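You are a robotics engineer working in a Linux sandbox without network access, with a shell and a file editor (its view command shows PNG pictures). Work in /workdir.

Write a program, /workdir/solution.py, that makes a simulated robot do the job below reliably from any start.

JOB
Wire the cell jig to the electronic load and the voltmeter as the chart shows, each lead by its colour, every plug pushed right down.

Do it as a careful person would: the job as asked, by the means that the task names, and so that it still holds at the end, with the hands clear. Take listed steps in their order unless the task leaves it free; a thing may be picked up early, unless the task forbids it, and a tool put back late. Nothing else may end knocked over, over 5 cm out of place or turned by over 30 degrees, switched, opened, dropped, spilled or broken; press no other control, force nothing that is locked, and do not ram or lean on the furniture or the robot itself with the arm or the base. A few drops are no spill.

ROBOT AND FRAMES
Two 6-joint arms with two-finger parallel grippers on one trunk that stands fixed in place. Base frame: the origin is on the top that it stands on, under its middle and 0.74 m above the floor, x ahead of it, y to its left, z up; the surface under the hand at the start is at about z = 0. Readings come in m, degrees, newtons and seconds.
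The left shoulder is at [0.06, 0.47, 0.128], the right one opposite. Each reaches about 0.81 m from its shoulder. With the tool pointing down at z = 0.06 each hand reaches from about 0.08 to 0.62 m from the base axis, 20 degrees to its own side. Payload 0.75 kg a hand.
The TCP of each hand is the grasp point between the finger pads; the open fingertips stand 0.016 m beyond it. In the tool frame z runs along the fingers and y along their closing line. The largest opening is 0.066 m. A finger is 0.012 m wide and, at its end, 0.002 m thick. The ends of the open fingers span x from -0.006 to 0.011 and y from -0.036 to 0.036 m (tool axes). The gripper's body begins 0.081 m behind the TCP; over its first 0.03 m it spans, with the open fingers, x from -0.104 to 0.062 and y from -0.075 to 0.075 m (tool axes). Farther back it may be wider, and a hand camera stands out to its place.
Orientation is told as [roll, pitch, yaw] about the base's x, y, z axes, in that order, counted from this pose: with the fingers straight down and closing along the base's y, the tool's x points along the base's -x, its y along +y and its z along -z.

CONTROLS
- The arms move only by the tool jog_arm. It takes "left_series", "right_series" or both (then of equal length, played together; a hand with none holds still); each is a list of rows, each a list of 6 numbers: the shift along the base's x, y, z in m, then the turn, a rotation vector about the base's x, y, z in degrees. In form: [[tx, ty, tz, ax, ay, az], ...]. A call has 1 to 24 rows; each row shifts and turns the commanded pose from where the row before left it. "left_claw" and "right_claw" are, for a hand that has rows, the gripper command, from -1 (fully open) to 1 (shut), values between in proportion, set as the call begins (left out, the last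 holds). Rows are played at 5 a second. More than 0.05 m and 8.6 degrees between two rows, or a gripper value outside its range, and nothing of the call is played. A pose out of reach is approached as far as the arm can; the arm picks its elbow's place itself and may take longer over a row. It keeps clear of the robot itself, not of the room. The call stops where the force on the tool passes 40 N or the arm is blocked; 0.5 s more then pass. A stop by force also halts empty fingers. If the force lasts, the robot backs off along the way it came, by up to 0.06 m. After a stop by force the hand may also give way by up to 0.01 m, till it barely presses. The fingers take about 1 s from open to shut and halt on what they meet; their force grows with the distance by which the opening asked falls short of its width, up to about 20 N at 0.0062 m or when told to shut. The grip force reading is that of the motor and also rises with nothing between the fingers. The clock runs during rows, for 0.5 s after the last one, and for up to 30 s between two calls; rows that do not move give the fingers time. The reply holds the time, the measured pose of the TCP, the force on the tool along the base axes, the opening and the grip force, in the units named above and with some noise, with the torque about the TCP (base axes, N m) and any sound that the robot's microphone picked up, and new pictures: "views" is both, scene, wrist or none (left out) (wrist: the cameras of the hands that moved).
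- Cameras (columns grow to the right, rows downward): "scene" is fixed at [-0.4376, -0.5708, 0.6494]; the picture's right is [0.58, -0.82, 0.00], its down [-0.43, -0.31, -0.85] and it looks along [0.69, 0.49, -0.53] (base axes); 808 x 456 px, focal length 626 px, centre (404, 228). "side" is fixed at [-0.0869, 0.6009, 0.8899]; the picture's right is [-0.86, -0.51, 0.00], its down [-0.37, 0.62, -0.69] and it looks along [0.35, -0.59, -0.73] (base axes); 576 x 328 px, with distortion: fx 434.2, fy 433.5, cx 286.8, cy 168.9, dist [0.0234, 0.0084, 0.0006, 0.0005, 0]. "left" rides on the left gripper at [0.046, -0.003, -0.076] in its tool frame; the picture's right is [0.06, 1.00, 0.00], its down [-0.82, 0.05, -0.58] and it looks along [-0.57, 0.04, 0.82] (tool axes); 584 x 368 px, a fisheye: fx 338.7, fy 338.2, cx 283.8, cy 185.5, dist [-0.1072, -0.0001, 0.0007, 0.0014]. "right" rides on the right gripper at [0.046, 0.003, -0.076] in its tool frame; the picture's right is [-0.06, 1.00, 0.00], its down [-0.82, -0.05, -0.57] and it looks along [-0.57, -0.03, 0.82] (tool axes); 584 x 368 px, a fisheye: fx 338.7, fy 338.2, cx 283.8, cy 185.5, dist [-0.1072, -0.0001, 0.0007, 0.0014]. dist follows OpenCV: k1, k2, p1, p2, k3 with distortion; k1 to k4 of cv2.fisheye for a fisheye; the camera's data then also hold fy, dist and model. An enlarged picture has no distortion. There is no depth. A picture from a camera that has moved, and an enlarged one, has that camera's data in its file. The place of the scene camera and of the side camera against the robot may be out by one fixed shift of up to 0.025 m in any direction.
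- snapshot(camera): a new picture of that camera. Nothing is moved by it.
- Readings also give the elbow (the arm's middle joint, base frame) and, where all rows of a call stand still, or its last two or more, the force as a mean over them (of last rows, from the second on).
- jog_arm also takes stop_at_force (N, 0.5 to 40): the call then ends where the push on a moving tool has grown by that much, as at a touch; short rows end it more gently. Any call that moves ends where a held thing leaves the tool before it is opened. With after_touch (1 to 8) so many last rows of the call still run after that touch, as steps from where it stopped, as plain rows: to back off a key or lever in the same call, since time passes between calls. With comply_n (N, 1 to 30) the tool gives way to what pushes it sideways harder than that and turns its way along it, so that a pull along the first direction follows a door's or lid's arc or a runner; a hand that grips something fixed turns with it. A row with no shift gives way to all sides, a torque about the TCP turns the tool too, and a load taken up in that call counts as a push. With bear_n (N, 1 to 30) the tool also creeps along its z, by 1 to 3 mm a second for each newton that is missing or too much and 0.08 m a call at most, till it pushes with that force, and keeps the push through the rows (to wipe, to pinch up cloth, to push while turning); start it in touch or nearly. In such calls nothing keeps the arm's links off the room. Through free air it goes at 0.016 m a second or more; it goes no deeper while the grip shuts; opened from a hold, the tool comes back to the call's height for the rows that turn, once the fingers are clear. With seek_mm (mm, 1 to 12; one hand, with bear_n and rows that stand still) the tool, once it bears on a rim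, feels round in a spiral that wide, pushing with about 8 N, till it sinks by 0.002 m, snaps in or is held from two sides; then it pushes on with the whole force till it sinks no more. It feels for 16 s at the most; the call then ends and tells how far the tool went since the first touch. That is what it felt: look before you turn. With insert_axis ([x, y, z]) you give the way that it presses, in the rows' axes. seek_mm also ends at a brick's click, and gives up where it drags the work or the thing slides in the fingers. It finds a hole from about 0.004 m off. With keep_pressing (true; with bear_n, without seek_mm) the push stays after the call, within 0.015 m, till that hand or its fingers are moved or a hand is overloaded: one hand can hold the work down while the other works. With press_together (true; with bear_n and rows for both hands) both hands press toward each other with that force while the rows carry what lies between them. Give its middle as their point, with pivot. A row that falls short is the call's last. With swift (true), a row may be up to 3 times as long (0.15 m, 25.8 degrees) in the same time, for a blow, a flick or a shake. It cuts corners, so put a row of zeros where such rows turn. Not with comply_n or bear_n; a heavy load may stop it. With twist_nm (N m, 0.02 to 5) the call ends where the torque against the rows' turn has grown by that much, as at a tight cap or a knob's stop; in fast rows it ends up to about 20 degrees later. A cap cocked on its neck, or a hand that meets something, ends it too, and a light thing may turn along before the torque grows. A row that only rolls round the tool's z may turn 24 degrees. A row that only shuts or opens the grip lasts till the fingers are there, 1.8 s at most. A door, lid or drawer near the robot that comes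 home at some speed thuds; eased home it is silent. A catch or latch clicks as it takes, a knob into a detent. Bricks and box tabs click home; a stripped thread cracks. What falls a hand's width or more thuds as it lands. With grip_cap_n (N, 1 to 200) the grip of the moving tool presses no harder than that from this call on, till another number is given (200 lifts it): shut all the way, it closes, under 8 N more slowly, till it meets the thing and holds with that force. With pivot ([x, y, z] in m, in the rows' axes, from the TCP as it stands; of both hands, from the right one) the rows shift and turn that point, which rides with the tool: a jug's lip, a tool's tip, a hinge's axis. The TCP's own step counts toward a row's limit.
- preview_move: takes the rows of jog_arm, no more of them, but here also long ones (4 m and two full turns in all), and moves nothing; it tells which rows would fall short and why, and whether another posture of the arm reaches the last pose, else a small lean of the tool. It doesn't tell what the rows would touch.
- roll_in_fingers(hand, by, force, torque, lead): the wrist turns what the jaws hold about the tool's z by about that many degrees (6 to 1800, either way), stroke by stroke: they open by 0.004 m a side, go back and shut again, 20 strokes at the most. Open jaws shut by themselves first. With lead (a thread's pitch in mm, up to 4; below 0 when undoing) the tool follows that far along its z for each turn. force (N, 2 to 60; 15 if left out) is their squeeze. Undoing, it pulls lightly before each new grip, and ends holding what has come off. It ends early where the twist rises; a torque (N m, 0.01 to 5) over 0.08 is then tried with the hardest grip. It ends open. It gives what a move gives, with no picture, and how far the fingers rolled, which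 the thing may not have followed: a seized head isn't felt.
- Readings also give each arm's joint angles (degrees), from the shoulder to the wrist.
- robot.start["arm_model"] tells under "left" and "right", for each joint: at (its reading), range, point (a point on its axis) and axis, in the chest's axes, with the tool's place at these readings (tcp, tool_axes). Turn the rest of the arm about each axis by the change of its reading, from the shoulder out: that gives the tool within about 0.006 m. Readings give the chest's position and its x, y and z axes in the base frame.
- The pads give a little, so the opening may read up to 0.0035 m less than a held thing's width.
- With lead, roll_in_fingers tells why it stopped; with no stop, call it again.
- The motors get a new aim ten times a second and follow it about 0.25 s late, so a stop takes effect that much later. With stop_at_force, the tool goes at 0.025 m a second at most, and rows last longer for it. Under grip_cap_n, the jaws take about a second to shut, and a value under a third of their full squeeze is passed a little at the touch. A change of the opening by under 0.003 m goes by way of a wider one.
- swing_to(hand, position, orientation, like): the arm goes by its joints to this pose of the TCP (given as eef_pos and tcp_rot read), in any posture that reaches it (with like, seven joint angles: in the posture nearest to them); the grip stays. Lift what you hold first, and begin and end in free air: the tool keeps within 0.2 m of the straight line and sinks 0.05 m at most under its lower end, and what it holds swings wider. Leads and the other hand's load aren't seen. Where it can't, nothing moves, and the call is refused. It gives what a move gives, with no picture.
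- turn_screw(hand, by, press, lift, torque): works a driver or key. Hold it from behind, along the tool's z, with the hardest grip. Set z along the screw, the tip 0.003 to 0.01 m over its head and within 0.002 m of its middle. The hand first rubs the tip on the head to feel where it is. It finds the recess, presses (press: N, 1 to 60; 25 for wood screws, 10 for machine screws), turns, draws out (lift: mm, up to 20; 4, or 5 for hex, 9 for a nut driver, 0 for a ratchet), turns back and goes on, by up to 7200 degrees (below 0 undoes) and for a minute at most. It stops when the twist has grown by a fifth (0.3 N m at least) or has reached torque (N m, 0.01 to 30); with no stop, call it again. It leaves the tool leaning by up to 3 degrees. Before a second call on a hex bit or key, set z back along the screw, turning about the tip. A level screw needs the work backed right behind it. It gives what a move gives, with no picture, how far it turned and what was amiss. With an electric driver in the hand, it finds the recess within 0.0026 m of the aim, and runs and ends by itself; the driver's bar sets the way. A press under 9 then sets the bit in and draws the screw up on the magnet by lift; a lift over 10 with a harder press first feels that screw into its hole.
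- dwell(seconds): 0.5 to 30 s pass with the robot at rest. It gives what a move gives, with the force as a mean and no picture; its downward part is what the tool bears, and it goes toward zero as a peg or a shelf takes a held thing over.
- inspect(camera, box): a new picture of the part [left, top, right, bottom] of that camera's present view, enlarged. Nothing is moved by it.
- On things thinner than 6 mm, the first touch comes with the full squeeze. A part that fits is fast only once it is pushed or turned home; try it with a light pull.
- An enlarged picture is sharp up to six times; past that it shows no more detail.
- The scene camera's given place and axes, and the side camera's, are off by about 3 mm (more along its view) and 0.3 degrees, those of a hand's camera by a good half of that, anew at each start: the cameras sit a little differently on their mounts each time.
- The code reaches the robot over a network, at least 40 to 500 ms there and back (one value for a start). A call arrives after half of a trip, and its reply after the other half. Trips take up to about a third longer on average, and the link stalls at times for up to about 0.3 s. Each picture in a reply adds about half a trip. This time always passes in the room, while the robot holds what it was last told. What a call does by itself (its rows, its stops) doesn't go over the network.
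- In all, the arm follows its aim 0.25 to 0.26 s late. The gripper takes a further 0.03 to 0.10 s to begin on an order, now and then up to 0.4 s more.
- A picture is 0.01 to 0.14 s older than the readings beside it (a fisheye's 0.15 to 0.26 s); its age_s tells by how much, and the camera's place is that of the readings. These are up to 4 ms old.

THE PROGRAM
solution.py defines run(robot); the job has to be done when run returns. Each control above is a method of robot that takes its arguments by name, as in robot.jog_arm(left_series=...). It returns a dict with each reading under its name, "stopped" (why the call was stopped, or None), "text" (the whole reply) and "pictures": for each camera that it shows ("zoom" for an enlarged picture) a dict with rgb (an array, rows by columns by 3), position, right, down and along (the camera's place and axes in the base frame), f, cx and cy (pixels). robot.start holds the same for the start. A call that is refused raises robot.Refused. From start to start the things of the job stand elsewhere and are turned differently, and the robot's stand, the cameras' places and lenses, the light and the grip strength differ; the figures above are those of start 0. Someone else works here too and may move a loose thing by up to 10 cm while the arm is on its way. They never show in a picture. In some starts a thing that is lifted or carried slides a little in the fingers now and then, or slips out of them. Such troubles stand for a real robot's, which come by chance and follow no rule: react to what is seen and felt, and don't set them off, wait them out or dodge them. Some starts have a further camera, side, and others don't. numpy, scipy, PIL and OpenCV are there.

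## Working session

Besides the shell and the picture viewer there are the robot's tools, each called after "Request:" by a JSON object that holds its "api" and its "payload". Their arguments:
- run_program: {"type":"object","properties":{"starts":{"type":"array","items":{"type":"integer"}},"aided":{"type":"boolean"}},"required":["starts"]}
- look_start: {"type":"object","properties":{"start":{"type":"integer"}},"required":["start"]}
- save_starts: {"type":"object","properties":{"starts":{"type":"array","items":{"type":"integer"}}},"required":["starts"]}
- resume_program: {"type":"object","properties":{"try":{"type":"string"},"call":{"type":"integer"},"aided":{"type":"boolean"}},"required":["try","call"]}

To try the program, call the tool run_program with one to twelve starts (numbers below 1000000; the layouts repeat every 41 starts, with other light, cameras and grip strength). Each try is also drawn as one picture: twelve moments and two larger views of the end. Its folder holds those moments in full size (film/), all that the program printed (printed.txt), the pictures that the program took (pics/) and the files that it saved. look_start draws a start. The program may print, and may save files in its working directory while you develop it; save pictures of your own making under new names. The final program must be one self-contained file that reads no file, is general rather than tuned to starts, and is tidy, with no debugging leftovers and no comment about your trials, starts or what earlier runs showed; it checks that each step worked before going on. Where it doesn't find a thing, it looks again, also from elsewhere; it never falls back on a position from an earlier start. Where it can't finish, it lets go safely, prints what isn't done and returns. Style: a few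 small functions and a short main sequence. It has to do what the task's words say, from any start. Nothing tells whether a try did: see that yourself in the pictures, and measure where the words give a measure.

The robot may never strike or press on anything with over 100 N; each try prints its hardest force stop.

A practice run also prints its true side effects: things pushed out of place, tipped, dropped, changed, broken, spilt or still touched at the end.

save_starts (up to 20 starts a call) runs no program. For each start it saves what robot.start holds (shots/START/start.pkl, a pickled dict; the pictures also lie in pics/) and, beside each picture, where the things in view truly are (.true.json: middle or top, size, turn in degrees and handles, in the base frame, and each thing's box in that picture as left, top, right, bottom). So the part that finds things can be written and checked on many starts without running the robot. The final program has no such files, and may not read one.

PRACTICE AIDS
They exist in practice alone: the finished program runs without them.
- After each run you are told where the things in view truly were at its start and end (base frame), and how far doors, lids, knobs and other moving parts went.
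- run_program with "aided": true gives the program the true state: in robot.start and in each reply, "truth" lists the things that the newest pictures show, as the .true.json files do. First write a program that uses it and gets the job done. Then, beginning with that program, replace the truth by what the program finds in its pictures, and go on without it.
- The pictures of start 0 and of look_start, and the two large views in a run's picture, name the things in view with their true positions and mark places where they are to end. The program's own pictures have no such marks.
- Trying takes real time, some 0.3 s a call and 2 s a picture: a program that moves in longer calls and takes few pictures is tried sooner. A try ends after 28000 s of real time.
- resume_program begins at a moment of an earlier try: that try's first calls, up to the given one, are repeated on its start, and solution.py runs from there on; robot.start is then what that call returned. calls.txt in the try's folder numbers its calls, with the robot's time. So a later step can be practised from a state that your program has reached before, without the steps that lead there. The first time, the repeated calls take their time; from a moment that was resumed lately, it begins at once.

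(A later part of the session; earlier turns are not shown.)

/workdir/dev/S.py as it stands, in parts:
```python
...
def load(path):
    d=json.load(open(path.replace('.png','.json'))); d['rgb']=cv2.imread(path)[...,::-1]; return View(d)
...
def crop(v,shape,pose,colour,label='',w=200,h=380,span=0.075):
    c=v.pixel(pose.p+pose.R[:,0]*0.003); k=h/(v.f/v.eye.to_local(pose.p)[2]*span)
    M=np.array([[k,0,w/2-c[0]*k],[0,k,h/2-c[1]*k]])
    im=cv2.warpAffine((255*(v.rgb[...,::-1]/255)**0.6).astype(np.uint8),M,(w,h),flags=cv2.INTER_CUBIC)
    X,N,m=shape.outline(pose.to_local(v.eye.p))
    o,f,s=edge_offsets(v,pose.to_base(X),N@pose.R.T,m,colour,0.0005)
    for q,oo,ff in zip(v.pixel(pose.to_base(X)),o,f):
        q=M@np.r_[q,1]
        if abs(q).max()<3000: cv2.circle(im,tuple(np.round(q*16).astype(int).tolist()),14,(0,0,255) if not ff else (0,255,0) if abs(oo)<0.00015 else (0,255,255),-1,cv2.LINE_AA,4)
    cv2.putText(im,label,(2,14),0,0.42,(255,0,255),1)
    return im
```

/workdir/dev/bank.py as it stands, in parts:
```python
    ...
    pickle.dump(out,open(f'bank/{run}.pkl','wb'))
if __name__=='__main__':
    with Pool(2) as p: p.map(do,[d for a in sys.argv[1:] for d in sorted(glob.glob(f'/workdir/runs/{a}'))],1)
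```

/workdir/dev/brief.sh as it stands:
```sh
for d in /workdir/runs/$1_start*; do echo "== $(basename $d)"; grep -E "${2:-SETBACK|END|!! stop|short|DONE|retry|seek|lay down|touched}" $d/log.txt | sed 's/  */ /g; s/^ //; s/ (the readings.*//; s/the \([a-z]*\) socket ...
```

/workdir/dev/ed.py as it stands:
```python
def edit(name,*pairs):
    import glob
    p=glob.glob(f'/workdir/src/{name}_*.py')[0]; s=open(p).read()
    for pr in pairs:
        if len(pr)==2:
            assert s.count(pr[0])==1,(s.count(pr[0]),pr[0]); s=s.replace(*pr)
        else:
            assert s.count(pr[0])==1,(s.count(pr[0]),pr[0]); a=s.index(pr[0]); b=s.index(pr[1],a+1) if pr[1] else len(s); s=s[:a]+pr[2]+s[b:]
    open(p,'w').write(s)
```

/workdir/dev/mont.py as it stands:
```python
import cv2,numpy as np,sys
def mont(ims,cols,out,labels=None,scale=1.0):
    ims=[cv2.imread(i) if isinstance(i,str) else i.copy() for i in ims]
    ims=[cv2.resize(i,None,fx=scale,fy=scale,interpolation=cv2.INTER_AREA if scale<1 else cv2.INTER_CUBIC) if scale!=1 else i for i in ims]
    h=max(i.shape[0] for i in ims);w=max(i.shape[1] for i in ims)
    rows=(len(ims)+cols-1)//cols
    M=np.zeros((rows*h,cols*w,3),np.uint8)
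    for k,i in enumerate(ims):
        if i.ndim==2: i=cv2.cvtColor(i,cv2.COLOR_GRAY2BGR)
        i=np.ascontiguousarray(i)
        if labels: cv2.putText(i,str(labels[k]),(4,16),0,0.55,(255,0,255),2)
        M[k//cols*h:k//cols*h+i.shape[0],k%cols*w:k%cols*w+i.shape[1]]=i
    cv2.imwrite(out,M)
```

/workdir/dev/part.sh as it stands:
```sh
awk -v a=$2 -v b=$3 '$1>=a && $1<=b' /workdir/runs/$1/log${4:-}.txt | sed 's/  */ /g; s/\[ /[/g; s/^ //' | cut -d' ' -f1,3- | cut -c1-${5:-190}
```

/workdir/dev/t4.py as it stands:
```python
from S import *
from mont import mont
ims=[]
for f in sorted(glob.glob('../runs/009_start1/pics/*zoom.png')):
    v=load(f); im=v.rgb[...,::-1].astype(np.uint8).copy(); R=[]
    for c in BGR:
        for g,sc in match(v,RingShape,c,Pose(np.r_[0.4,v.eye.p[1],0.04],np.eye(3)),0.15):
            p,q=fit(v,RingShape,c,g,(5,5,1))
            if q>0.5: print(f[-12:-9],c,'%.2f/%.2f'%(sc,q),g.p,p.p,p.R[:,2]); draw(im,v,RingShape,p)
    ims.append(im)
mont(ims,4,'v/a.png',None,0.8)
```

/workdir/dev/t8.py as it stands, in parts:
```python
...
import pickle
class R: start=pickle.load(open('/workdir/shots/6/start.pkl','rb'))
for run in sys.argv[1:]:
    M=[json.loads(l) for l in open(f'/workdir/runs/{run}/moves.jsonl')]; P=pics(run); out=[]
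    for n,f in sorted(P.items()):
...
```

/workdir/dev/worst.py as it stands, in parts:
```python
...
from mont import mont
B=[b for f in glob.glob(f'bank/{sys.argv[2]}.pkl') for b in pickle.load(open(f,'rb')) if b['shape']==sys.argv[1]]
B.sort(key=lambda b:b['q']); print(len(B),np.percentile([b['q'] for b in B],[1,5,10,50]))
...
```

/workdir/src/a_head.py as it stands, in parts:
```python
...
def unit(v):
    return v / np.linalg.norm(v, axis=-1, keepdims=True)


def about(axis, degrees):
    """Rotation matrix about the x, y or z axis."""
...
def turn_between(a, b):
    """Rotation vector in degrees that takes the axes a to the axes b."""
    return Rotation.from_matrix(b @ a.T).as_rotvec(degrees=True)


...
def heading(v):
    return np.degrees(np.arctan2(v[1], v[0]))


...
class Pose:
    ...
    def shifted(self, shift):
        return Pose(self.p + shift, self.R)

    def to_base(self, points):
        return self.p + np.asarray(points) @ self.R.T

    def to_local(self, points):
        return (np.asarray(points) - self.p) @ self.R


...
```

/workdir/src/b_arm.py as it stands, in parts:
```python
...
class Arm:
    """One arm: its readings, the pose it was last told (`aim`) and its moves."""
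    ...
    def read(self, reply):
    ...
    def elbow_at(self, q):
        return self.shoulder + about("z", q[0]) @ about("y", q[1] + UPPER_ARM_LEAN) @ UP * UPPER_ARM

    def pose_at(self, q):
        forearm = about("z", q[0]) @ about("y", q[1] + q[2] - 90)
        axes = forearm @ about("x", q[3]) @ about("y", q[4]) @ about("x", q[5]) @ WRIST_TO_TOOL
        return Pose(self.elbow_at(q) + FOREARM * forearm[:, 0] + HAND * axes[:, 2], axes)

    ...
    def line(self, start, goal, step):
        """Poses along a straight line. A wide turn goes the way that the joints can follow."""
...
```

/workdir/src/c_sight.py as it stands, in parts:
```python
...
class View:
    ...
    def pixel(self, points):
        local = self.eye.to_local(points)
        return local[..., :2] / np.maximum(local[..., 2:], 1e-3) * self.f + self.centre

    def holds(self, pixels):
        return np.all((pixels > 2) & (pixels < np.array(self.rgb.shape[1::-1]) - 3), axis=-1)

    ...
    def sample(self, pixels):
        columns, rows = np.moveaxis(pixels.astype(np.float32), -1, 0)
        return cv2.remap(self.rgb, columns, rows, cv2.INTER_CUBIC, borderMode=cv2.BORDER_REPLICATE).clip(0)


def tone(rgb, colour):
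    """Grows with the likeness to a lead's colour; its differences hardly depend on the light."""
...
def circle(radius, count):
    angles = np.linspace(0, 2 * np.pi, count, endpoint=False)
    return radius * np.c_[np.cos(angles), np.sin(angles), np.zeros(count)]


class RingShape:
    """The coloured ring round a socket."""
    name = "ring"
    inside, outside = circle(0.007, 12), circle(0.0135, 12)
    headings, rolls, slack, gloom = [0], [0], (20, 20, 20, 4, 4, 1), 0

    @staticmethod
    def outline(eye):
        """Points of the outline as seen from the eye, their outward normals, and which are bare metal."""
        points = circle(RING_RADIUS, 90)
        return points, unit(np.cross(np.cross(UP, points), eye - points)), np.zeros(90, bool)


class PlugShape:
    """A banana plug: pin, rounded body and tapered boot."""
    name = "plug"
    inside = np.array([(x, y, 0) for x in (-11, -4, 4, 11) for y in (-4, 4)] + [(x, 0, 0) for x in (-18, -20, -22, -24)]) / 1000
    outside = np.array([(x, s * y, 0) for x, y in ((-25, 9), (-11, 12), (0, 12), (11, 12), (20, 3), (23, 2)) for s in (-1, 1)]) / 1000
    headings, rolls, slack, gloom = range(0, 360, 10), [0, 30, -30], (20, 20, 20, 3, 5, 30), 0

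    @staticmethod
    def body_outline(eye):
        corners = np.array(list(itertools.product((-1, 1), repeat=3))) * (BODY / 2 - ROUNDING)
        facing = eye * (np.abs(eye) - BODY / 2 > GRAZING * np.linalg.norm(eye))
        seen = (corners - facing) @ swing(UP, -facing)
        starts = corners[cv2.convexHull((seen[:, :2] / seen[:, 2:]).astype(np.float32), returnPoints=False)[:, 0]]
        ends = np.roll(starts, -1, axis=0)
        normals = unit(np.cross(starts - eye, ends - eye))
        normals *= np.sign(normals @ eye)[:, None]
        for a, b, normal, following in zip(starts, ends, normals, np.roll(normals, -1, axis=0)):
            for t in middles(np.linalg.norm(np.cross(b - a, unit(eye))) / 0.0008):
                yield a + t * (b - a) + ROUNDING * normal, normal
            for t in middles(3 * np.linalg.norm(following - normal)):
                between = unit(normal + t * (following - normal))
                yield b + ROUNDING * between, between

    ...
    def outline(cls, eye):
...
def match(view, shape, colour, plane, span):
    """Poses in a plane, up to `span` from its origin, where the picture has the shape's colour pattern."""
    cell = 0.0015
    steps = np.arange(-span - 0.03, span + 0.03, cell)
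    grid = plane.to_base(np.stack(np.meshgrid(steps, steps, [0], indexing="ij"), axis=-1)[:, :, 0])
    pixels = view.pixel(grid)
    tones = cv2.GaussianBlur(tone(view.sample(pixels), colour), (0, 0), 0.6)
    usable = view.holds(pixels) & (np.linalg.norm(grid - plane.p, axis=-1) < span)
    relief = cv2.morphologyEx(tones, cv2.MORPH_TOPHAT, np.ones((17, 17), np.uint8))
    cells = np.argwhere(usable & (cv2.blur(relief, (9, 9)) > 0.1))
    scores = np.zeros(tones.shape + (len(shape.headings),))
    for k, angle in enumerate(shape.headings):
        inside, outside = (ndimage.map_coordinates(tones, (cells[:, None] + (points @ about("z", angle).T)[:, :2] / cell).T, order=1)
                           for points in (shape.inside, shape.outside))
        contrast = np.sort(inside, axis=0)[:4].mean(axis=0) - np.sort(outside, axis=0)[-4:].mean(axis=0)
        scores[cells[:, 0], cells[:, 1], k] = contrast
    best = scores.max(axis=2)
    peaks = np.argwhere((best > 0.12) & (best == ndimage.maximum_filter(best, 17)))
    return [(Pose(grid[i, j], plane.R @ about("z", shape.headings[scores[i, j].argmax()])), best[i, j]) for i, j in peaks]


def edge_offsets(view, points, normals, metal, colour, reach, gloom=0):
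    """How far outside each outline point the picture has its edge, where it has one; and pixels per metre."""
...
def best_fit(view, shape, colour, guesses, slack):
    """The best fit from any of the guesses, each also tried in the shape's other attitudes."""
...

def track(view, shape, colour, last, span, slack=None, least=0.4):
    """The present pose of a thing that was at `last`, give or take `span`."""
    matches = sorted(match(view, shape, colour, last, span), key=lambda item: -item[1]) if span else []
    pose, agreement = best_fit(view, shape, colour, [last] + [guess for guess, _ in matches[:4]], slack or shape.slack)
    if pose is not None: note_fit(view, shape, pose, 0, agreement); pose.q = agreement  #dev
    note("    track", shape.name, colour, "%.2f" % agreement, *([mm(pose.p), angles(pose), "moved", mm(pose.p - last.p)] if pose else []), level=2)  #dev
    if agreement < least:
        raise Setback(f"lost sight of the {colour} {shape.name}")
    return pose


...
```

View /workdir/dev/v/a.png

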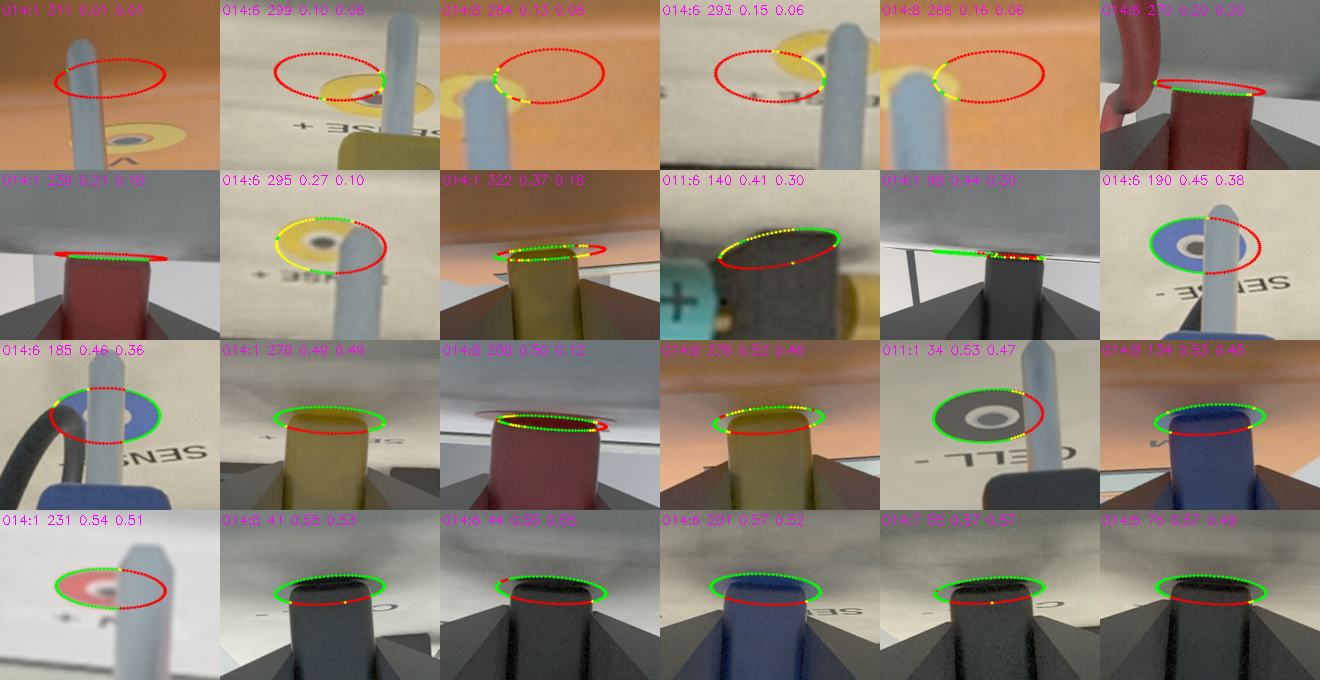

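```bash
cd /workdir/dev && f() { sh part.sh $1 $2 $3 "" 260 | sed 's/ F \[[^]]*\]//; s/stopped in row . ([a-z]* hand): //; s/; the commanded pose is now the measured one//; s/it sank and bears again, or is held from two sides/sank/; s/the [a-z]* tool went since the first touch: //'; }; f 014_start1 66 98; f 014_start1 298 306; f 014_start6 102 108; f 014_start8 189 195
```

```text
66 lying q0.77 [306.2 88.4 -1.2] ypr[80 -2.2 0.4] fingertip at [2.6 1.1 42.8] TRUE [0.308, 0.095, 0.007] tilt 90
68 lying q0.68 [306.1 88.4 -1.6] ypr[80 -1.9 -0.1] fingertip at [0.2 0.7 15.1] TRUE [0.308, 0.095, 0.007] tilt 90
69 touched [0.4 -5.9 9.6]
71 lying q0.49 [306.2 89.2 -1.7] ypr[81 -2.7 2.0] fingertip at [-0.4 0.9 1.2] TRUE [0.308, 0.095, 0.007] tilt 90
72 closed w 12.7 miss [-0.4 0.9 3.2]
74 held q0.46 tip[0.8 -0.6 -0.3] ypr[-0 0.7 0.0]
74 insert the black socket of the load cost 0.3 az 0
76 ins q0.89 tip [-88.6 2.1 43.8] tilt [-0.6 1. ] held q0.47 tip[0.8 -0.5 -0.1] ypr[0 0.9 0.0] TRUE [0.312, 0.178, 0.116] tilt 2
78 ins q0.79 tip [-39.7 1.7 10.6] tilt [-0.3 -0.2] held q0.48 tip[0.8 -0.6 -0.4] ypr[0 0.8 -0.0] TRUE [0.358, 0.179, 0.084] tilt 3
80 ins q0.96 tip [0.5 -1.3 5.2] tilt [-0.1 -0.3] held q0.48 tip[0.8 -0.6 -0.4] ypr[0 0.8 -0.0] TRUE [0.397, 0.177, 0.079] tilt 3
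81 seek 20 None ['[-0.0101, -0.002, -0.0007]']
82 ins q0.71 tip [-4.5 -7.4 -0.0] tilt [2.4 -1.6] held q0.41 tip[1.1 -0.6 -0.4] ypr[0 0.8 -0.0] TRUE [0.39, 0.172, 0.074] tilt 3
85 ins q0.83 tip [-107.2 9.1 29.7] tilt [-6.7 1.8] held q0.52 tip[1.1 -0.5 -0.5] ypr[-0 4.6 0.0] TRUE [0.305, 0.184, 0.096] tilt 3
87 ins q0.75 tip [-35.9 3.5 3.6] tilt [1. 0.4] held q0.47 tip[1.1 -0.6 -0.8] ypr[0 4.0 0.0] TRUE [0.361, 0.181, 0.077] tilt 4
89 ins q0.96 tip [1.1 -2.1 5.9] tilt [0.2 -0.6] held q0.44 tip[1.1 -0.6 -0.8] ypr[0 4.0 0.0] TRUE [0.397, 0.177, 0.08] tilt 3
91 ins q0.96 tip [0.9 -1.4 5.5] tilt [0.1 -0.1] held q0.46 tip[1.1 -0.6 -0.8] ypr[0 4.0 0.0] TRUE [0.397, 0.177, 0.08] tilt 3
92 seek 22 sank ['[0.0004, 0.0023, -0.0134]']
93 ins q0.69 tip [-0.6 -0.0 -12.3] tilt [-6.9 0.8] held q0.43 tip[1.8 -0.6 -1.3] ypr[0 13.5 0.0] TRUE [0.399, 0.178, 0.062] tilt 5
97 seek 25 snap sank ['[0.0001, 0.0004, -0.0055]']
98 ins q0.30 tip [4.7 3.9 -17.9] tilt [-2.4 0.8] held q0.36 tip[0.4 -0.5 -3.0] ypr[1 17.9 0.0] TRUE [0.397, 0.178, 0.058] tilt 1
98 DONE the black socket of the load
298 ins q0.98 tip [-88.8 10.8 54.1] tilt [-1.1 -3.8] held q0.49 tip[0.6 0.0 -3.1] ypr[-0 2.9 0.0] TRUE [0.299, -0.254, 0.122] tilt 4
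300 ins q0.80 tip [-48.3 0.2 6.5] tilt [-0.1 -0.5] held q0.50 tip[0.6 0.0 -3.3] ypr[-0 2.8 0.0] TRUE [0.34, -0.263, 0.075] tilt 2
302 ins q0.91 tip [-0.9 -6.1 3.6] tilt [-0.6 -0. ] held q0.47 tip[0.6 0.0 -3.3] ypr[-0 2.8 0.0] TRUE [0.387, -0.265, 0.073] tilt 2
304 ins q0.92 tip [0.4 0.3 3.2] tilt [-0.1 -0.4] held q0.50 tip[0.6 0.0 -3.3] ypr[-0 2.8 0.0] TRUE [0.388, -0.259, 0.072] tilt 2
305 seek 20 None ['[-0.0038, 0.0086, -0.0007]']
306 ins q0.85 tip [-0.7 10.2 0.1] tilt [1.1 -2.2] held q0.46 tip[1.4 -0.0 -3.3] ypr[-2 2.8 0.0] TRUE [0.385, -0.248, 0.069] tilt 2
102 ins q0.82 tip [-38.5 2.9 9.4] tilt [0.1 0.3] held q0.50 tip[-2.3 -0.8 -3.3] ypr[-0 -0.5 -0.0] TRUE [0.355, -0.173, 0.077] tilt 3
104 ins q0.86 tip [-3.1 -5.9 1.3] tilt [-0.2 -0.4] held q0.45 tip[-2.3 -0.8 -3.3] ypr[-0 -0.5 -0.0] TRUE [0.39, -0.178, 0.07] tilt 3
106 ins q0.97 tip [1.2 -0.7 5.3] tilt [0. 0.1] held q0.49 tip[-2.3 -0.8 -3.3] ypr[-0 -0.5 -0.0] TRUE [0.394, -0.173, 0.074] tilt 3
107 seek 20 None ['[-0.0022, -0.0069, -0.0013]']
108 ins q0.87 tip [2.2 -2.8 -0.2] tilt [2.1 2.9] held q0.32 tip[-1.6 -0.8 -3.3] ypr[0 -0.5 -0.0] TRUE [0.394, -0.177, 0.068] tilt 5
189 ins q0.64 tip [-40.3 5.3 7.6] tilt [-0.8 0.6] held q0.49 tip[-0.0 1.7 -3.8] ypr[-0 0.3 0.0] TRUE [0.298, 0.231, 0.08] tilt 2
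191 ins q0.96 tip [2.0 2.9 4.5] tilt [-0.1 0.2] held q0.49 tip[-0.0 1.7 -3.8] ypr[-0 0.3 -0.0] TRUE [0.338, 0.228, 0.079] tilt 3
193 ins q0.90 tip [-0.6 -1.0 3.6] tilt [0.1 0.1] held q0.48 tip[-0.1 1.7 -3.8] ypr[-0 0.3 -0.0] TRUE [0.335, 0.224, 0.078] tilt 3
194 seek 20 None ['[0.0045, 0.0015, -0.0012]']
195 ins q0.90 tip [1.9 -3.0 -0.2] tilt [-6.2 0.2] held q0.48 tip[0.1 1.8 -4.5] ypr[-0 8.4 -0.0] TRUE [0.34, 0.222, 0.074] tilt 5
```

```bash
cd /workdir/dev && sh part.sh 014_start1 52 58 2 150 | grep -v track; sh part.sh 014_start1 67 70 2 150 | grep mv;  sh part.sh 014_start8 53 57 2 150 | grep -v track
```

```text
52 mv l 6 [305.7 80.7 48.0] trail [0.1 3.4 -9.0] F [9. -19.8 -2.6] w 40.0 q [-66 48 56 19 106 35]
53 lying q0.64 [306.0 88.5 -1.8] ypr[80 -2.3 0.1] fingertip at [3.8 -1.5 36.6] F [9. -19.8 -2.6] TRUE [0.308, 0.095, 0.007] tilt 90
54 mv l 3 [302.5 78.7 30.4] trail [-1.2 4.3 2.1] F [-6.3 16.6 1. ] w 28.0 q [-67 50 56 20 105 33]
55 lying q0.62 [306.2 88.4 -1.6] ypr[80 -2.5 0.4] fingertip at [0.7 1.3 19.6] F [-6.3 16.6 1. ] TRUE [0.308, 0.095, 0.007] tilt 90
56 mv l 4 [303.9 77.7 14.0] trail [-1.6 3.1 7.4] F [-8.3 17. 7.3] w 27.5 q [-67 52 56 21 104 32]
56 touched [-8.3 17. 7.3]
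57 mv l 2 [303.8 76.8 17.1] trail [-0.4 3.6 0.4] F [-5.8 14.6 0.2] w 28.0 q [-67 53 54 21 105 32]
58 lying q0.62 [306.0 89.1 -1.5] ypr[80 -2.2 2.6] fingertip at [-1.7 -0.6 6.5] F [-5.8 14.6 0.2] TRUE [0.308, 0.095, 0.007] tilt 90
58 SETBACK the fingers did not get round the black plug
67 mv l 3 [302.9 78.4 25.9] trail [-0.1 -0.7 6.2] F [2.1 -3.8 4.2] w 28.0 q [-67 51 55 21 106 33]
69 mv l 4 [302.9 78.6 11.7] trail [-0.9 -0.8 9.0] F [0.4 -5.9 9.6] w 27.8 q [-67 52 57 20 103 32]
70 mv l 2 [302.6 78.8 11.8] trail [0.3 -0.4 1.4] F [3.5 -7.6 1.6] w 28.0 q [-67 52 57 20 103 32]
53 mv l 4 [279.0 200.8 27.1] trail [-0.9 0.2 6.3] F [0.9 -2.5 3.9] w 27.9 q [-67 27 102 28 82 14]
54 lying q0.53 [283.1 210.2 6.7] ypr[100 -5.6 29.9] fingertip at [2.3 4.0 6.8] F [0.9 -2.5 3.9] TRUE [0.278, 0.202, 0.007] tilt 90
55 mv l 3 [278.4 202.1 21.3] trail [-3.0 6.4 9.9] F [-8.3 12.1 14.2] w 28.2 q [-67 30 100 28 86 14]
55 touched [-8.3 12.1 14.2]
56 mv l 2 [278.4 202.2 21.4] trail [-1.3 1.6 1.2] F [2.9 -10.1 1.7] w 27.9 q [-67 30 100 28 86 14]
57 lying q0.42 [282.3 208.3 9.6] ypr[101 -5.2 0.4] fingertip at [5.3 -0.1 -0.6] F [2.9 -10.1 1.7] TRUE [0.278, 0.202, 0.007] tilt 90
```

```bash
cd /workdir/dev && cat > t11.py <<'E'
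import sys,pickle
from S import *
class R: start=pickle.load(open('/workdir/shots/6/start.pkl','rb'))
np.set_printoptions(precision=2)
W,H=330,220; ims=[]
from mont import mont
for run in sys.argv[1:]:
    M=[json.loads(l) for l in open(f'/workdir/runs/{run}/moves.jsonl')]
    for j in (0,1,2,4):
        im=np.full((H,W,3),255,np.uint8); cv2.line(im,(0,H//2),(W,H//2),(180,180,180))
        for t in (-1,-.5,.5,1): cv2.line(im,(0,int(H/2-t*90)),(W,int(H/2-t*90)),(230,230,230))
        for arm in ('left','right'):
            a=Arm(R,arm); ms=[m for m in M if m['arm']==arm]
            for p,m in zip(ms,ms[1:]):
                q=np.array(m['q']); dq=q[j]-p['q'][j]; lag=m['aim'][j]-q[j]; pose=a.pose_at(q)
                c=pose.p-0.15*pose.R[:,2]; g=np.linalg.norm((c-(a.shoulder if j<2 else a.elbow_at(q)))[:2])
                if abs(dq)<0.15 or m['F'][2]>7: continue
                col=((0,0,255) if dq>0 else (255,0,0)) if abs(dq)<3 else ((170,170,255) if dq>0 else (255,190,150))
                cv2.circle(im,(int(g*550),int(H/2-lag*90)),2,col,-1 if arm=='left' else 1)
        cv2.putText(im,f'{run} j{j}',(3,12),0,.4,(0,0,0)); ims.append(im)
mont(ims,4,'v/a.png')
E
python t11.py 014_start1 014_start6 014_start8
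```

```text
(no output)
```

View /workdir/dev/v/a.png

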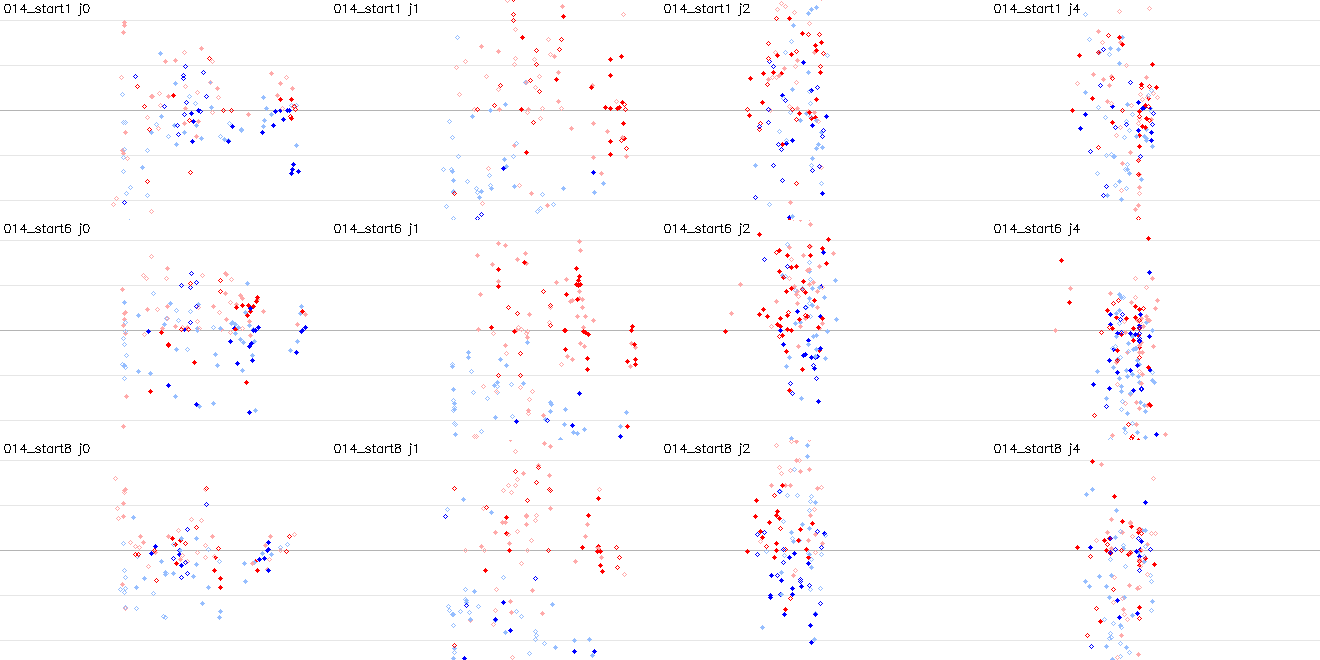

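```bash
cd /workdir/dev && cat > t11.py <<'E'
import sys,pickle
from S import *
class R: start=pickle.load(open('/workdir/shots/6/start.pkl','rb'))
np.set_printoptions(precision=2)
W,H=260,200; ims=[]
from mont import mont
def tau(a,m):
    q=np.array(m['q']); p=a.pose_at(q); out=[]
    for j in range(6):
        n=a.pose_at(q+np.eye(6)[j]*0.1); out.append(((n.p-p.p)@m['F']+np.radians(turn_between(p.R,n.R))@m['M'])/np.radians(0.1))
    return -np.array(out)
for run in sys.argv[1:]:
    M=[json.loads(l) for l in open(f'/workdir/runs/{run}/moves.jsonl')]; A={n:Arm(R,n) for n in ('left','right')}
    for m in M: m['t']=tau(A[m['arm']],m)
    ks=[]
    for j in (0,1,2,3,4):
        im=np.full((H,W,3),255,np.uint8); k=(60,20,40,200,200)[j]; D=[]
        for t in range(-4,5): cv2.line(im,(0,int(H/2-t*20)),(W,int(H/2-t*20)),(230,230,230) if t else (150,150,150))
        for arm,a in A.items():
            ms=[m for m in M if m['arm']==arm]
            for p,m in zip(ms,ms[1:]):
                q=np.array(m['q']); dq=q[j]-p['q'][j]; lag=m['t'][j]; pose=a.pose_at(q)
                if abs(np.subtract(m['q'],p['q'])).max()<6: D.append((m['t'][j]-p['t'][j],m['aim'][j]-q[j]-p['aim'][j]+p['q'][j]))
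                c=pose.p-0.15*pose.R[:,2]; g=np.linalg.norm((c-(a.shoulder if j<2 else a.elbow_at(q)))[:2])
                if abs(dq)<0.15 or m['F'][2]>7: continue
                col=((0,0,255) if dq>0 else (255,0,0)) if abs(dq)<3 else ((170,170,255) if dq>0 else (255,190,150))
                cv2.circle(im,(int(g*420),int(H/2-lag*k)),2,col,-1 if arm=='left' else 1)
        D=np.array(D); s=D[:,0]@D[:,1]/(D[:,0]@D[:,0]); ks.append('%.2f(%.2f/%.2f)'%(s,np.median(abs(D[:,1]-s*D[:,0])),np.median(abs(D[:,1]))))
        cv2.putText(im,f'{run} j{j} line={20/k:.2f}Nm',(3,12),0,.4,(0,0,0)); ims.append(im)
    print(run,'deg/Nm',*ks)
mont(ims,5,'v/a.png')
E
python t11.py 014_start1 014_start6 014_start8
```

```text
014_start1 deg/Nm -0.02(0.10/0.11) 0.28(0.24/0.23) 0.16(0.19/0.24) 0.03(0.17/0.16) 0.03(0.20/0.17)
014_start6 deg/Nm -0.06(0.14/0.16) 0.31(0.30/0.25) 0.15(0.17/0.29) -0.13(0.19/0.19) 0.12(0.21/0.24)
014_start8 deg/Nm 0.04(0.09/0.10) 0.42(0.27/0.17) 0.18(0.15/0.16) 0.11(0.10/0.11) 0.11(0.21/0.18)
```

View /workdir/dev/v/a.png

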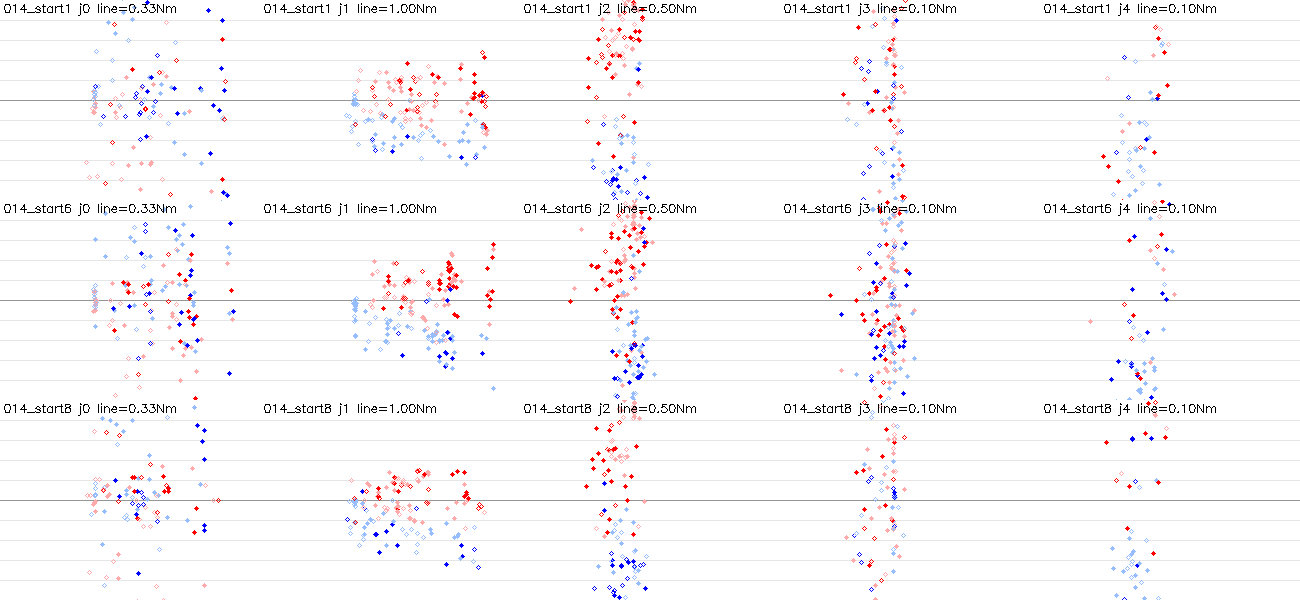

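```bash
cd /workdir/dev && ls bank; cat > bench.py <<'E'
import sys,pickle,S
from S import *
from multiprocessing import Pool
cv2.setNumThreads(0)
kind=sys.argv[1]; shape=globals()[kind]
B=[b for f in sorted(glob.glob(f'bank/{sys.argv[2]}.pkl')) for b in pickle.load(open(f,'rb')) if b['shape']==kind and b['q']>0.52]
B=sorted(B,key=lambda b:b['q']); B=B[:90]+B[90::4]
variants=sys.argv[3:]
def do(k):
    b=B[k]; v=load(b['pic']); out=[]
    if kind=='RingShape' and (v.eye.p-b['p'])@b['R'][:,2]<0.038: return None
    for var in variants:
        exec(var,S.__dict__); rng=np.random.default_rng(k); ok=0
        for _ in range(3):
            R=about('z',heading(b['R'][:,0])+rng.normal()*4) if kind=='PlugShape' else b['R']@about('y',rng.normal())
            last=Pose(b['p']+rng.normal(size=3)*0.004,R)
            try:
                p=S.track(v,shape,b['c'],last,0.02,S.SL,least=0.3); e=p.p-b['p']; d=e@unit(b['p']-v.eye.p)
                ok+=abs(d)<0.03*np.linalg.norm(b['p']-v.eye.p) and np.sqrt(e@e-d*d)<0.001
            except Setback: pass
        out.append(3-ok)
    return k,out
if __name__=='__main__':
    with Pool(2) as p: r=[x for x in p.map(do,range(len(B))) if x]
    print(len(r)*3,'trials; failures')
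    for i,var in enumerate(variants): print(sum(x[1][i] for x in r),var,[(B[k]['run'].replace('_start',':'),B[k]['n']) for k,o in r if o[i]>=2][:8])
E
export OMP_NUM_THREADS=1; time python bench.py PlugShape '*' 'COARSE=0;SL=None' 'COARSE=2;SL=None' 'COARSE=2;SL=(6,6,6,3,5,10)' 'COARSE=4' 'COARSE=2;SL=(6,6,4,3,5,10);PlugShape.rolls=[0]' 'PlugShape.rolls=[0,30,-30]';  python bench.py RingShape '*' 'COARSE=0;SL=(5,5,5,1,1,1)' COARSE=2 COARSE=4
```

```text
010_start1.pkl
010_start6.pkl
011_start1.pkl
011_start6.pkl
011_start7.pkl
011_start8.pkl
014_start1.pkl
014_start6.pkl
014_start7.pkl
014_start8.pkl
357 trials; failures
13 COARSE=0;SL=None [('011:7', 106), ('014:1', 289)]
11 COARSE=2;SL=None [('011:7', 106), ('011:6', 190), ('014:7', 109)]
23 COARSE=2;SL=(6,6,6,3,5,10) [('011:7', 106), ('011:8', 69), ('014:8', 152)]
91 COARSE=4 [('014:7', 68), ('011:7', 106), ('014:1', 255), ('014:7', 99), ('014:7', 96), ('011:1', 111), ('014:7', 92), ('014:7', 109)]
32 COARSE=2;SL=(6,6,4,3,5,10);PlugShape.rolls=[0] [('011:7', 106), ('014:7', 96), ('014:7', 92), ('014:1', 71), ('011:1', 95), ('014:8', 152), ('014:6', 28)]
33 PlugShape.rolls=[0,30,-30] [('011:7', 106), ('014:7', 96), ('014:7', 92), ('011:6', 190), ('014:1', 71), ('014:8', 152), ('014:6', 28)]
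270 trials; failures
31 COARSE=0;SL=(5,5,5,1,1,1) [('011:1', 34), ('014:6', 304), ('014:8', 233)]
52 COARSE=2 [('011:1', 34), ('014:6', 304), ('014:8', 233), ('014:8', 159), ('014:6', 234), ('011:7', 53), ('011:6', 37)]
60 COARSE=4 [('011:1', 34), ('014:1', 231), ('014:1', 314), ('014:6', 265), ('014:6', 302), ('014:6', 304), ('014:8', 233), ('014:8', 159)]
real	1m50.743s
user	3m38.976s
sys	0m0.131s
```

```bash
cd /workdir/dev && cp ../src/c_sight.py c_old.py && python - <<'E'
from ed import edit
edit('c',("def edge_offsets(","def best_fit(",'''def edge_offsets(view, points, normals, metal, colour, reach, gloom):
    """How far outside each outline point the picture has edges (three each, 1 m for none); and pixels per metre."""
    pixels, across = view.pixel(points), (normals @ view.eye.R)[:, :2]
    scale = view.f / (view.eye.to_local(points)[:, 2] * np.linalg.norm(across, axis=1))
    across = unit(across)[:, None]
    half = int(2 * np.clip(reach * np.median(scale), 2.5, 60))
    steps = np.arange(-half - 6, half + 7) / 2
    line = pixels[:, None] + steps[:, None] * across
    profile = np.mean([view.sample(line + k * across[..., ::-1] * [-1, 1]) for k in (-1, 0, 1)], axis=0)
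    tones, steps = tone(profile, colour), steps[6:-6]
    drop = np.where(metal[:, None], 0.4, tones[:, :-12] - tones[:, 12:]).clip(0, 0.4)
    slope = np.linalg.norm(ndimage.gaussian_filter1d(profile, 2, axis=1, order=1), axis=2)
    before, here, after = slope[:, 5:-7], slope[:, 6:-6], slope[:, 7:-5]
    edge = (here >= before) & (here > after) & (drop > DROP) & (here > 0.6 + 1.4 * metal[:, None])
    score = edge * here * drop / (profile.mean(axis=2)[:, 6:-6] + 20) * view.holds(pixels)[:, None]
    i, j = np.arange(len(points))[:, None], np.argsort(-score, axis=1)[:, :3]
    offsets = steps[j] + 0.25 * (before - after)[i, j] / np.minimum((before - 2 * here + after)[i, j], -1e-6)
    score, behind = score[i, j], profile[i, j + 12].max(axis=2)
    found = (score > WEAK * score[:, :1]) & (behind > gloom * (np.percentile(behind[:, 0], 80) + 30))
    return np.where(found, offsets / scale[:, None], 1), np.median(scale)


def fit(view, shape, colour, guess, slack):
    """Lay the shape's outline on the picture's edges; gives its pose and the share of it that agrees.

    `slack` is how far it may shift along its axes (mm) and turn about them (degrees).
    Each round lets many trial steps settle on their nearest edges and takes the best.
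    """
    pose, spread = guess, np.r_[np.divide(slack[:3], 1000), np.radians(slack[3:])]
    prior, trials = np.diag(spread ** -2), np.random.default_rng(0).normal(size=(TRIALS, 6))
    for reach in np.minimum(REACH, max(slack[:2])) / 1000:
        points, normals, metal = shape.outline(pose.to_local(view.eye.p))
        offsets, scale = edge_offsets(view, pose.to_base(points), normals @ pose.R.T, metal, colour, reach, shape.gloom)
        noise, slopes = max(reach / 6, 0.5 / scale, 0.00008), np.c_[normals, np.cross(points, normals)]
        back = np.r_[pose.to_local(guess.p), np.radians(turn_between(pose.R, guess.R)) @ pose.R]
        steps = trials @ np.linalg.inv(np.linalg.cholesky(slopes.T @ slopes / len(points) / (reach / 4) ** 2 + prior))
        for width in noise * np.array([3, 2, 1.5, 1.5, 1.5]):
            moved = steps @ slopes.T
            gaps = offsets - moved[..., None]
            gaps = np.take_along_axis(gaps, np.abs(gaps).argmin(axis=2, keepdims=True), axis=2)
            weighted = (slopes * (width / 2 / (width ** 2 + gaps ** 2)) ** 2).swapaxes(1, 2)
            steps = np.linalg.solve(weighted @ slopes + prior, weighted @ (moved[..., None] + gaps) + prior @ back[:, None])[..., 0]
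        agreement = np.mean(1 / (1 + (gaps / noise) ** 2), axis=(1, 2))
        best = np.argmax(agreement - PEN * np.sum(((steps - back) / spread) ** 2, axis=1))
        pose = pose @ Pose(steps[best, :3], Rotation.from_rotvec(steps[best, 3:]).as_matrix())
    return pose, agreement[best]


'''),("COARSE = 2\n","TRIALS, REACH, PEN, WEAK, DROP = 40, [5, 3, 1.5, 0.7, 0.3], 0.01, 0.25, 0.15\n"))
E
python - <<'E'
s=open('S.py').read()
s=s.replace("o,f,s=edge_offsets(v,pose.to_base(X),N@pose.R.T,m,colour,0.0005)","o,s=edge_offsets(v,pose.to_base(X),N@pose.R.T,m,colour,0.0005,shape.gloom); o=abs(o).min(1); f=o<1")
open('S.py','w').write(s)
E
export OMP_NUM_THREADS=1; rm bank/*; time python bank.py '01[14]_*'; time python bench.py PlugShape '*' 'SL=None' 'SL=(10,10,10,3,5,10)' 'PlugShape.rolls=[0]' 'TRIALS=100' 'TRIALS=40;WEAK=0.1';  python bench.py RingShape '*' 'SL=(5,5,5,1,1,1)' 'SL=(12,12,8,1,1,1)' TRIALS=100 'TRIALS=40;DROP=0.1'
```

```text
357 trials; failures
14 SL=None [('011:6', 190), ('011:1', 95), ('014:8', 28)]
14 SL=(10,10,10,3,5,10) [('011:6', 190), ('011:1', 95), ('014:8', 28)]
14 PlugShape.rolls=[0] [('011:6', 190), ('011:1', 95), ('014:8', 28)]
11 TRIALS=100 [('011:6', 190), ('011:1', 95), ('014:8', 28)]
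15 TRIALS=40;WEAK=0.1 [('011:6', 190), ('011:1', 95), ('014:8', 28)]
282 trials; failures
33 SL=(5,5,5,1,1,1) [('014:6', 299), ('014:1', 122), ('014:6', 232), ('014:1', 300), ('014:1', 224)]
15 SL=(12,12,8,1,1,1) [('014:6', 299)]
15 TRIALS=100 [('014:6', 299)]
15 TRIALS=40;DROP=0.1 [('014:6', 299)]
real	0m37.158s
user	1m2.663s
sys	0m0.258s

real	0m46.390s
user	1m30.666s
sys	0m0.079s
```

```bash
cd /workdir/dev && python - <<'E'
s=open('bench.py').read()
s=s.replace("                ok+=abs(d)<0.03*np.linalg.norm(b['p']-v.eye.p) and np.sqrt(e@e-d*d)<0.001\n            except Setback: pass",
"""                good=abs(d)<0.03*np.linalg.norm(b['p']-v.eye.p) and np.sqrt(e@e-d*d)<0.001; ok+=good
            except Setback: good=False; p=last; p.q=0; d=0
            if not good and var==variants[-1]: ims.append(crop(v,shape,p,b['c'],'%s %d %.2f/%.2f %.0f'%(b['run'].replace('_start',':')[1:],b['n'],p.q,b['q'],d*1000),*((220,170,0.035) if kind=='RingShape' else (190,300))))""")
s=s.replace("out=[]\n","out=[]; ims=[]\n").replace("return k,out","return k,out,ims").replace("for k,o in r","for k,o,_ in r")
s+="    from mont import mont\n    mont([x[2][0] for x in r if x[2]][:18 if kind=='RingShape' else 14],6 if kind=='RingShape' else 7,f'v/{kind}.png')\n"
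open('bench.py','w').write(s)
E
export OMP_NUM_THREADS=1; python bench.py PlugShape '*' 'SL=(10,10,10,3,5,10)';  python bench.py RingShape '*' 'SL=(12,12,8,1,1,1)'; python -c "
from mont import *
a,b=cv2.imread('v/PlugShape.png'),cv2.imread('v/RingShape.png'); w=max(a.shape[1],b.shape[1])
cv2.imwrite('v/a.png',np.vstack([np.pad(x,((0,0),(0,w-x.shape[1]),(0,0))) for x in (a,b)]))"
```

```text
357 trials; failures
7 SL=(10,10,10,3,5,10) [('014:8', 28)]
282 trials; failures
15 SL=(12,12,8,1,1,1) [('014:6', 299)]
```

View /workdir/dev/v/a.png

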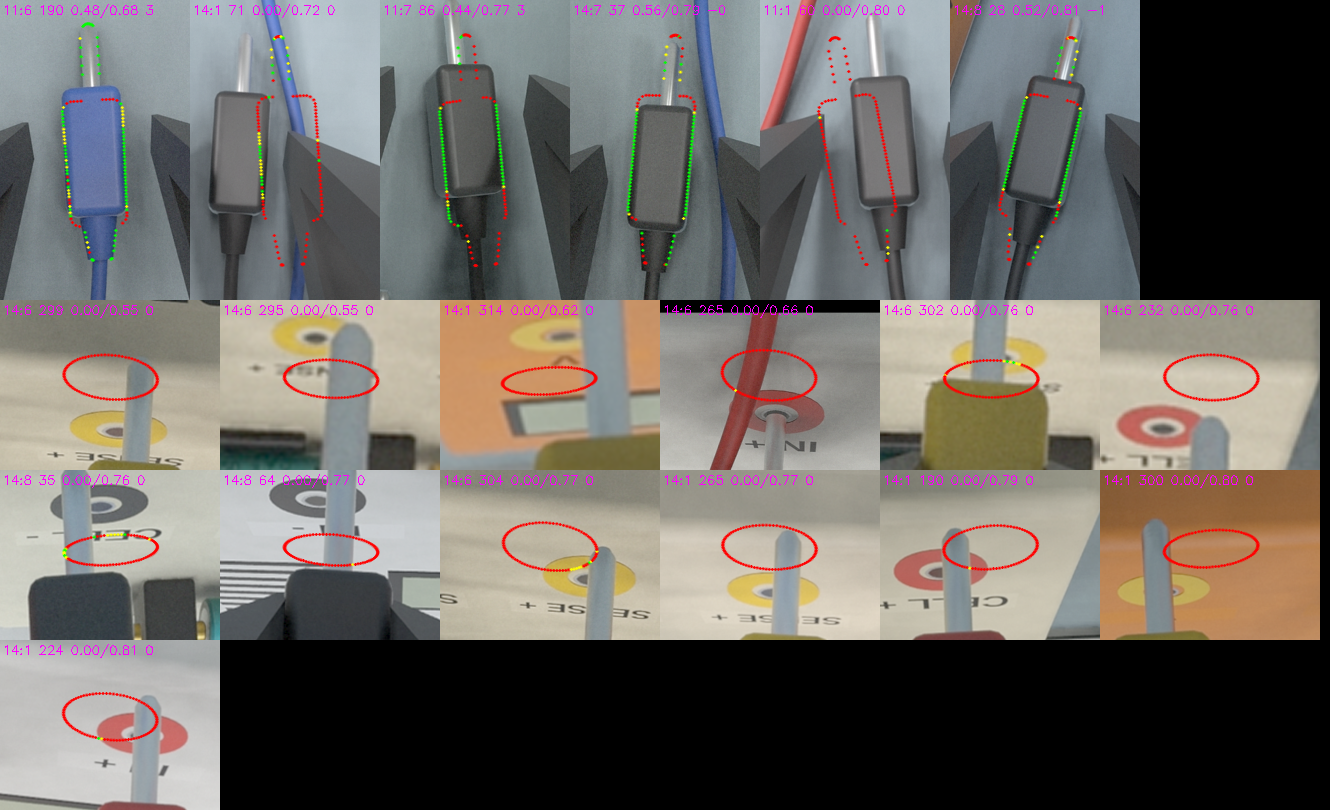

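```bash
cd /workdir/dev && python - <<'E'
from ed import edit
edit('c',
("    headings, rolls, slack, gloom = [0], [0], (20, 20, 20, 4, 4, 1), 0\n","    headings, rolls, slack, gloom, hidden = [0], [0], (20, 20, 20, 4, 4, 1), 0, 3\n"),
("    headings, rolls, slack, gloom = range(0, 360, 10), [0, 30, -30], (20, 20, 20, 3, 5, 30), 0\n","    headings, rolls, slack, gloom, hidden = range(0, 360, 10), [0, 30, -30], (20, 20, 20, 5, 5, 30), 0, 0\n"),
("np.sort(inside, axis=0)[:4].mean(axis=0)","np.sort(inside, axis=0)[shape.hidden:][:4].mean(axis=0)"),
("unit(eye))) / 0.0008):","unit(eye))) ** 0.5 * 110):"),
("def track(","    if pose is not None: note_fit",'''def track(view, shape, colour, last, span, slack=None, least=0.4):
    """The present pose of a thing that was at `last`, give or take `span`."""
    matches = sorted(match(view, shape, colour, last, span), key=lambda item: -item[1]) if span else []
    beside = [last.shifted(view.eye.R @ step) for step in circle(0.007, 8 if span else 0)]
    pose, agreement = best_fit(view, shape, colour, [last] + [guess for guess, _ in matches[:4]] + beside, slack or shape.slack)
'''))
E
export OMP_NUM_THREADS=1; python bench.py PlugShape '*' 'SL=None' 'SL=(10,10,10,5,5,10)';  python bench.py RingShape '*' 'SL=(12,12,8,1,1,1)'; sed -n 1,12p t3.py t4.py | cut -c1-160; ls
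```

```text
357 trials; failures
7 SL=None [('011:6', 190), ('011:6', 192)]
5 SL=(10,10,10,5,5,10) [('011:6', 190), ('011:6', 192)]
282 trials; failures
5 SL=(12,12,8,1,1,1) [('014:6', 299)]
from S import *
import re,pickle
class R: start=pickle.load(open('../shots/1/start.pkl','rb'))
A=Arm(R,'right')
num=r'-?\d+\.?\d*(?:e-?\d+)?'
data=[]
for run in('005','006','007'):
    L=open(f'../runs/{run}_start1/log.txt').read().split('\n'); prev=None
    for a,b in zip(L,L[1:]):
        if a.startswith('  err') and b.startswith('go'):
            e=np.array(re.findall(num,a),float); br=re.findall(r'\[(.*?)\]',b); p=np.array(eval(br[0])); Rm=Rotation.from_euler('xyz',eval(br[1]),degrees=True).
            q=A.solve(Pose(p,Rm)); c=A.solve(Pose(p-e[:3]/1000,Rotation.from_rotvec(-e[3:],degrees=True).as_matrix()@Rm))
S.py
bank
bank.py
base0.py
bench.py
brief.sh
c_old.py
cal1.py
cam.py
ed.py
fit0.py
fit1.py
lib1.py
lying.py
mont.py
part.sh
show.py
t1.py
t10.py
t11.py
t2.py
t3.py
t4.py
t5.py
t6.py
t7.py
t8.py
t9.py
truth.py
v
vis0.py
worst.py
x1.py
zoom.py
```

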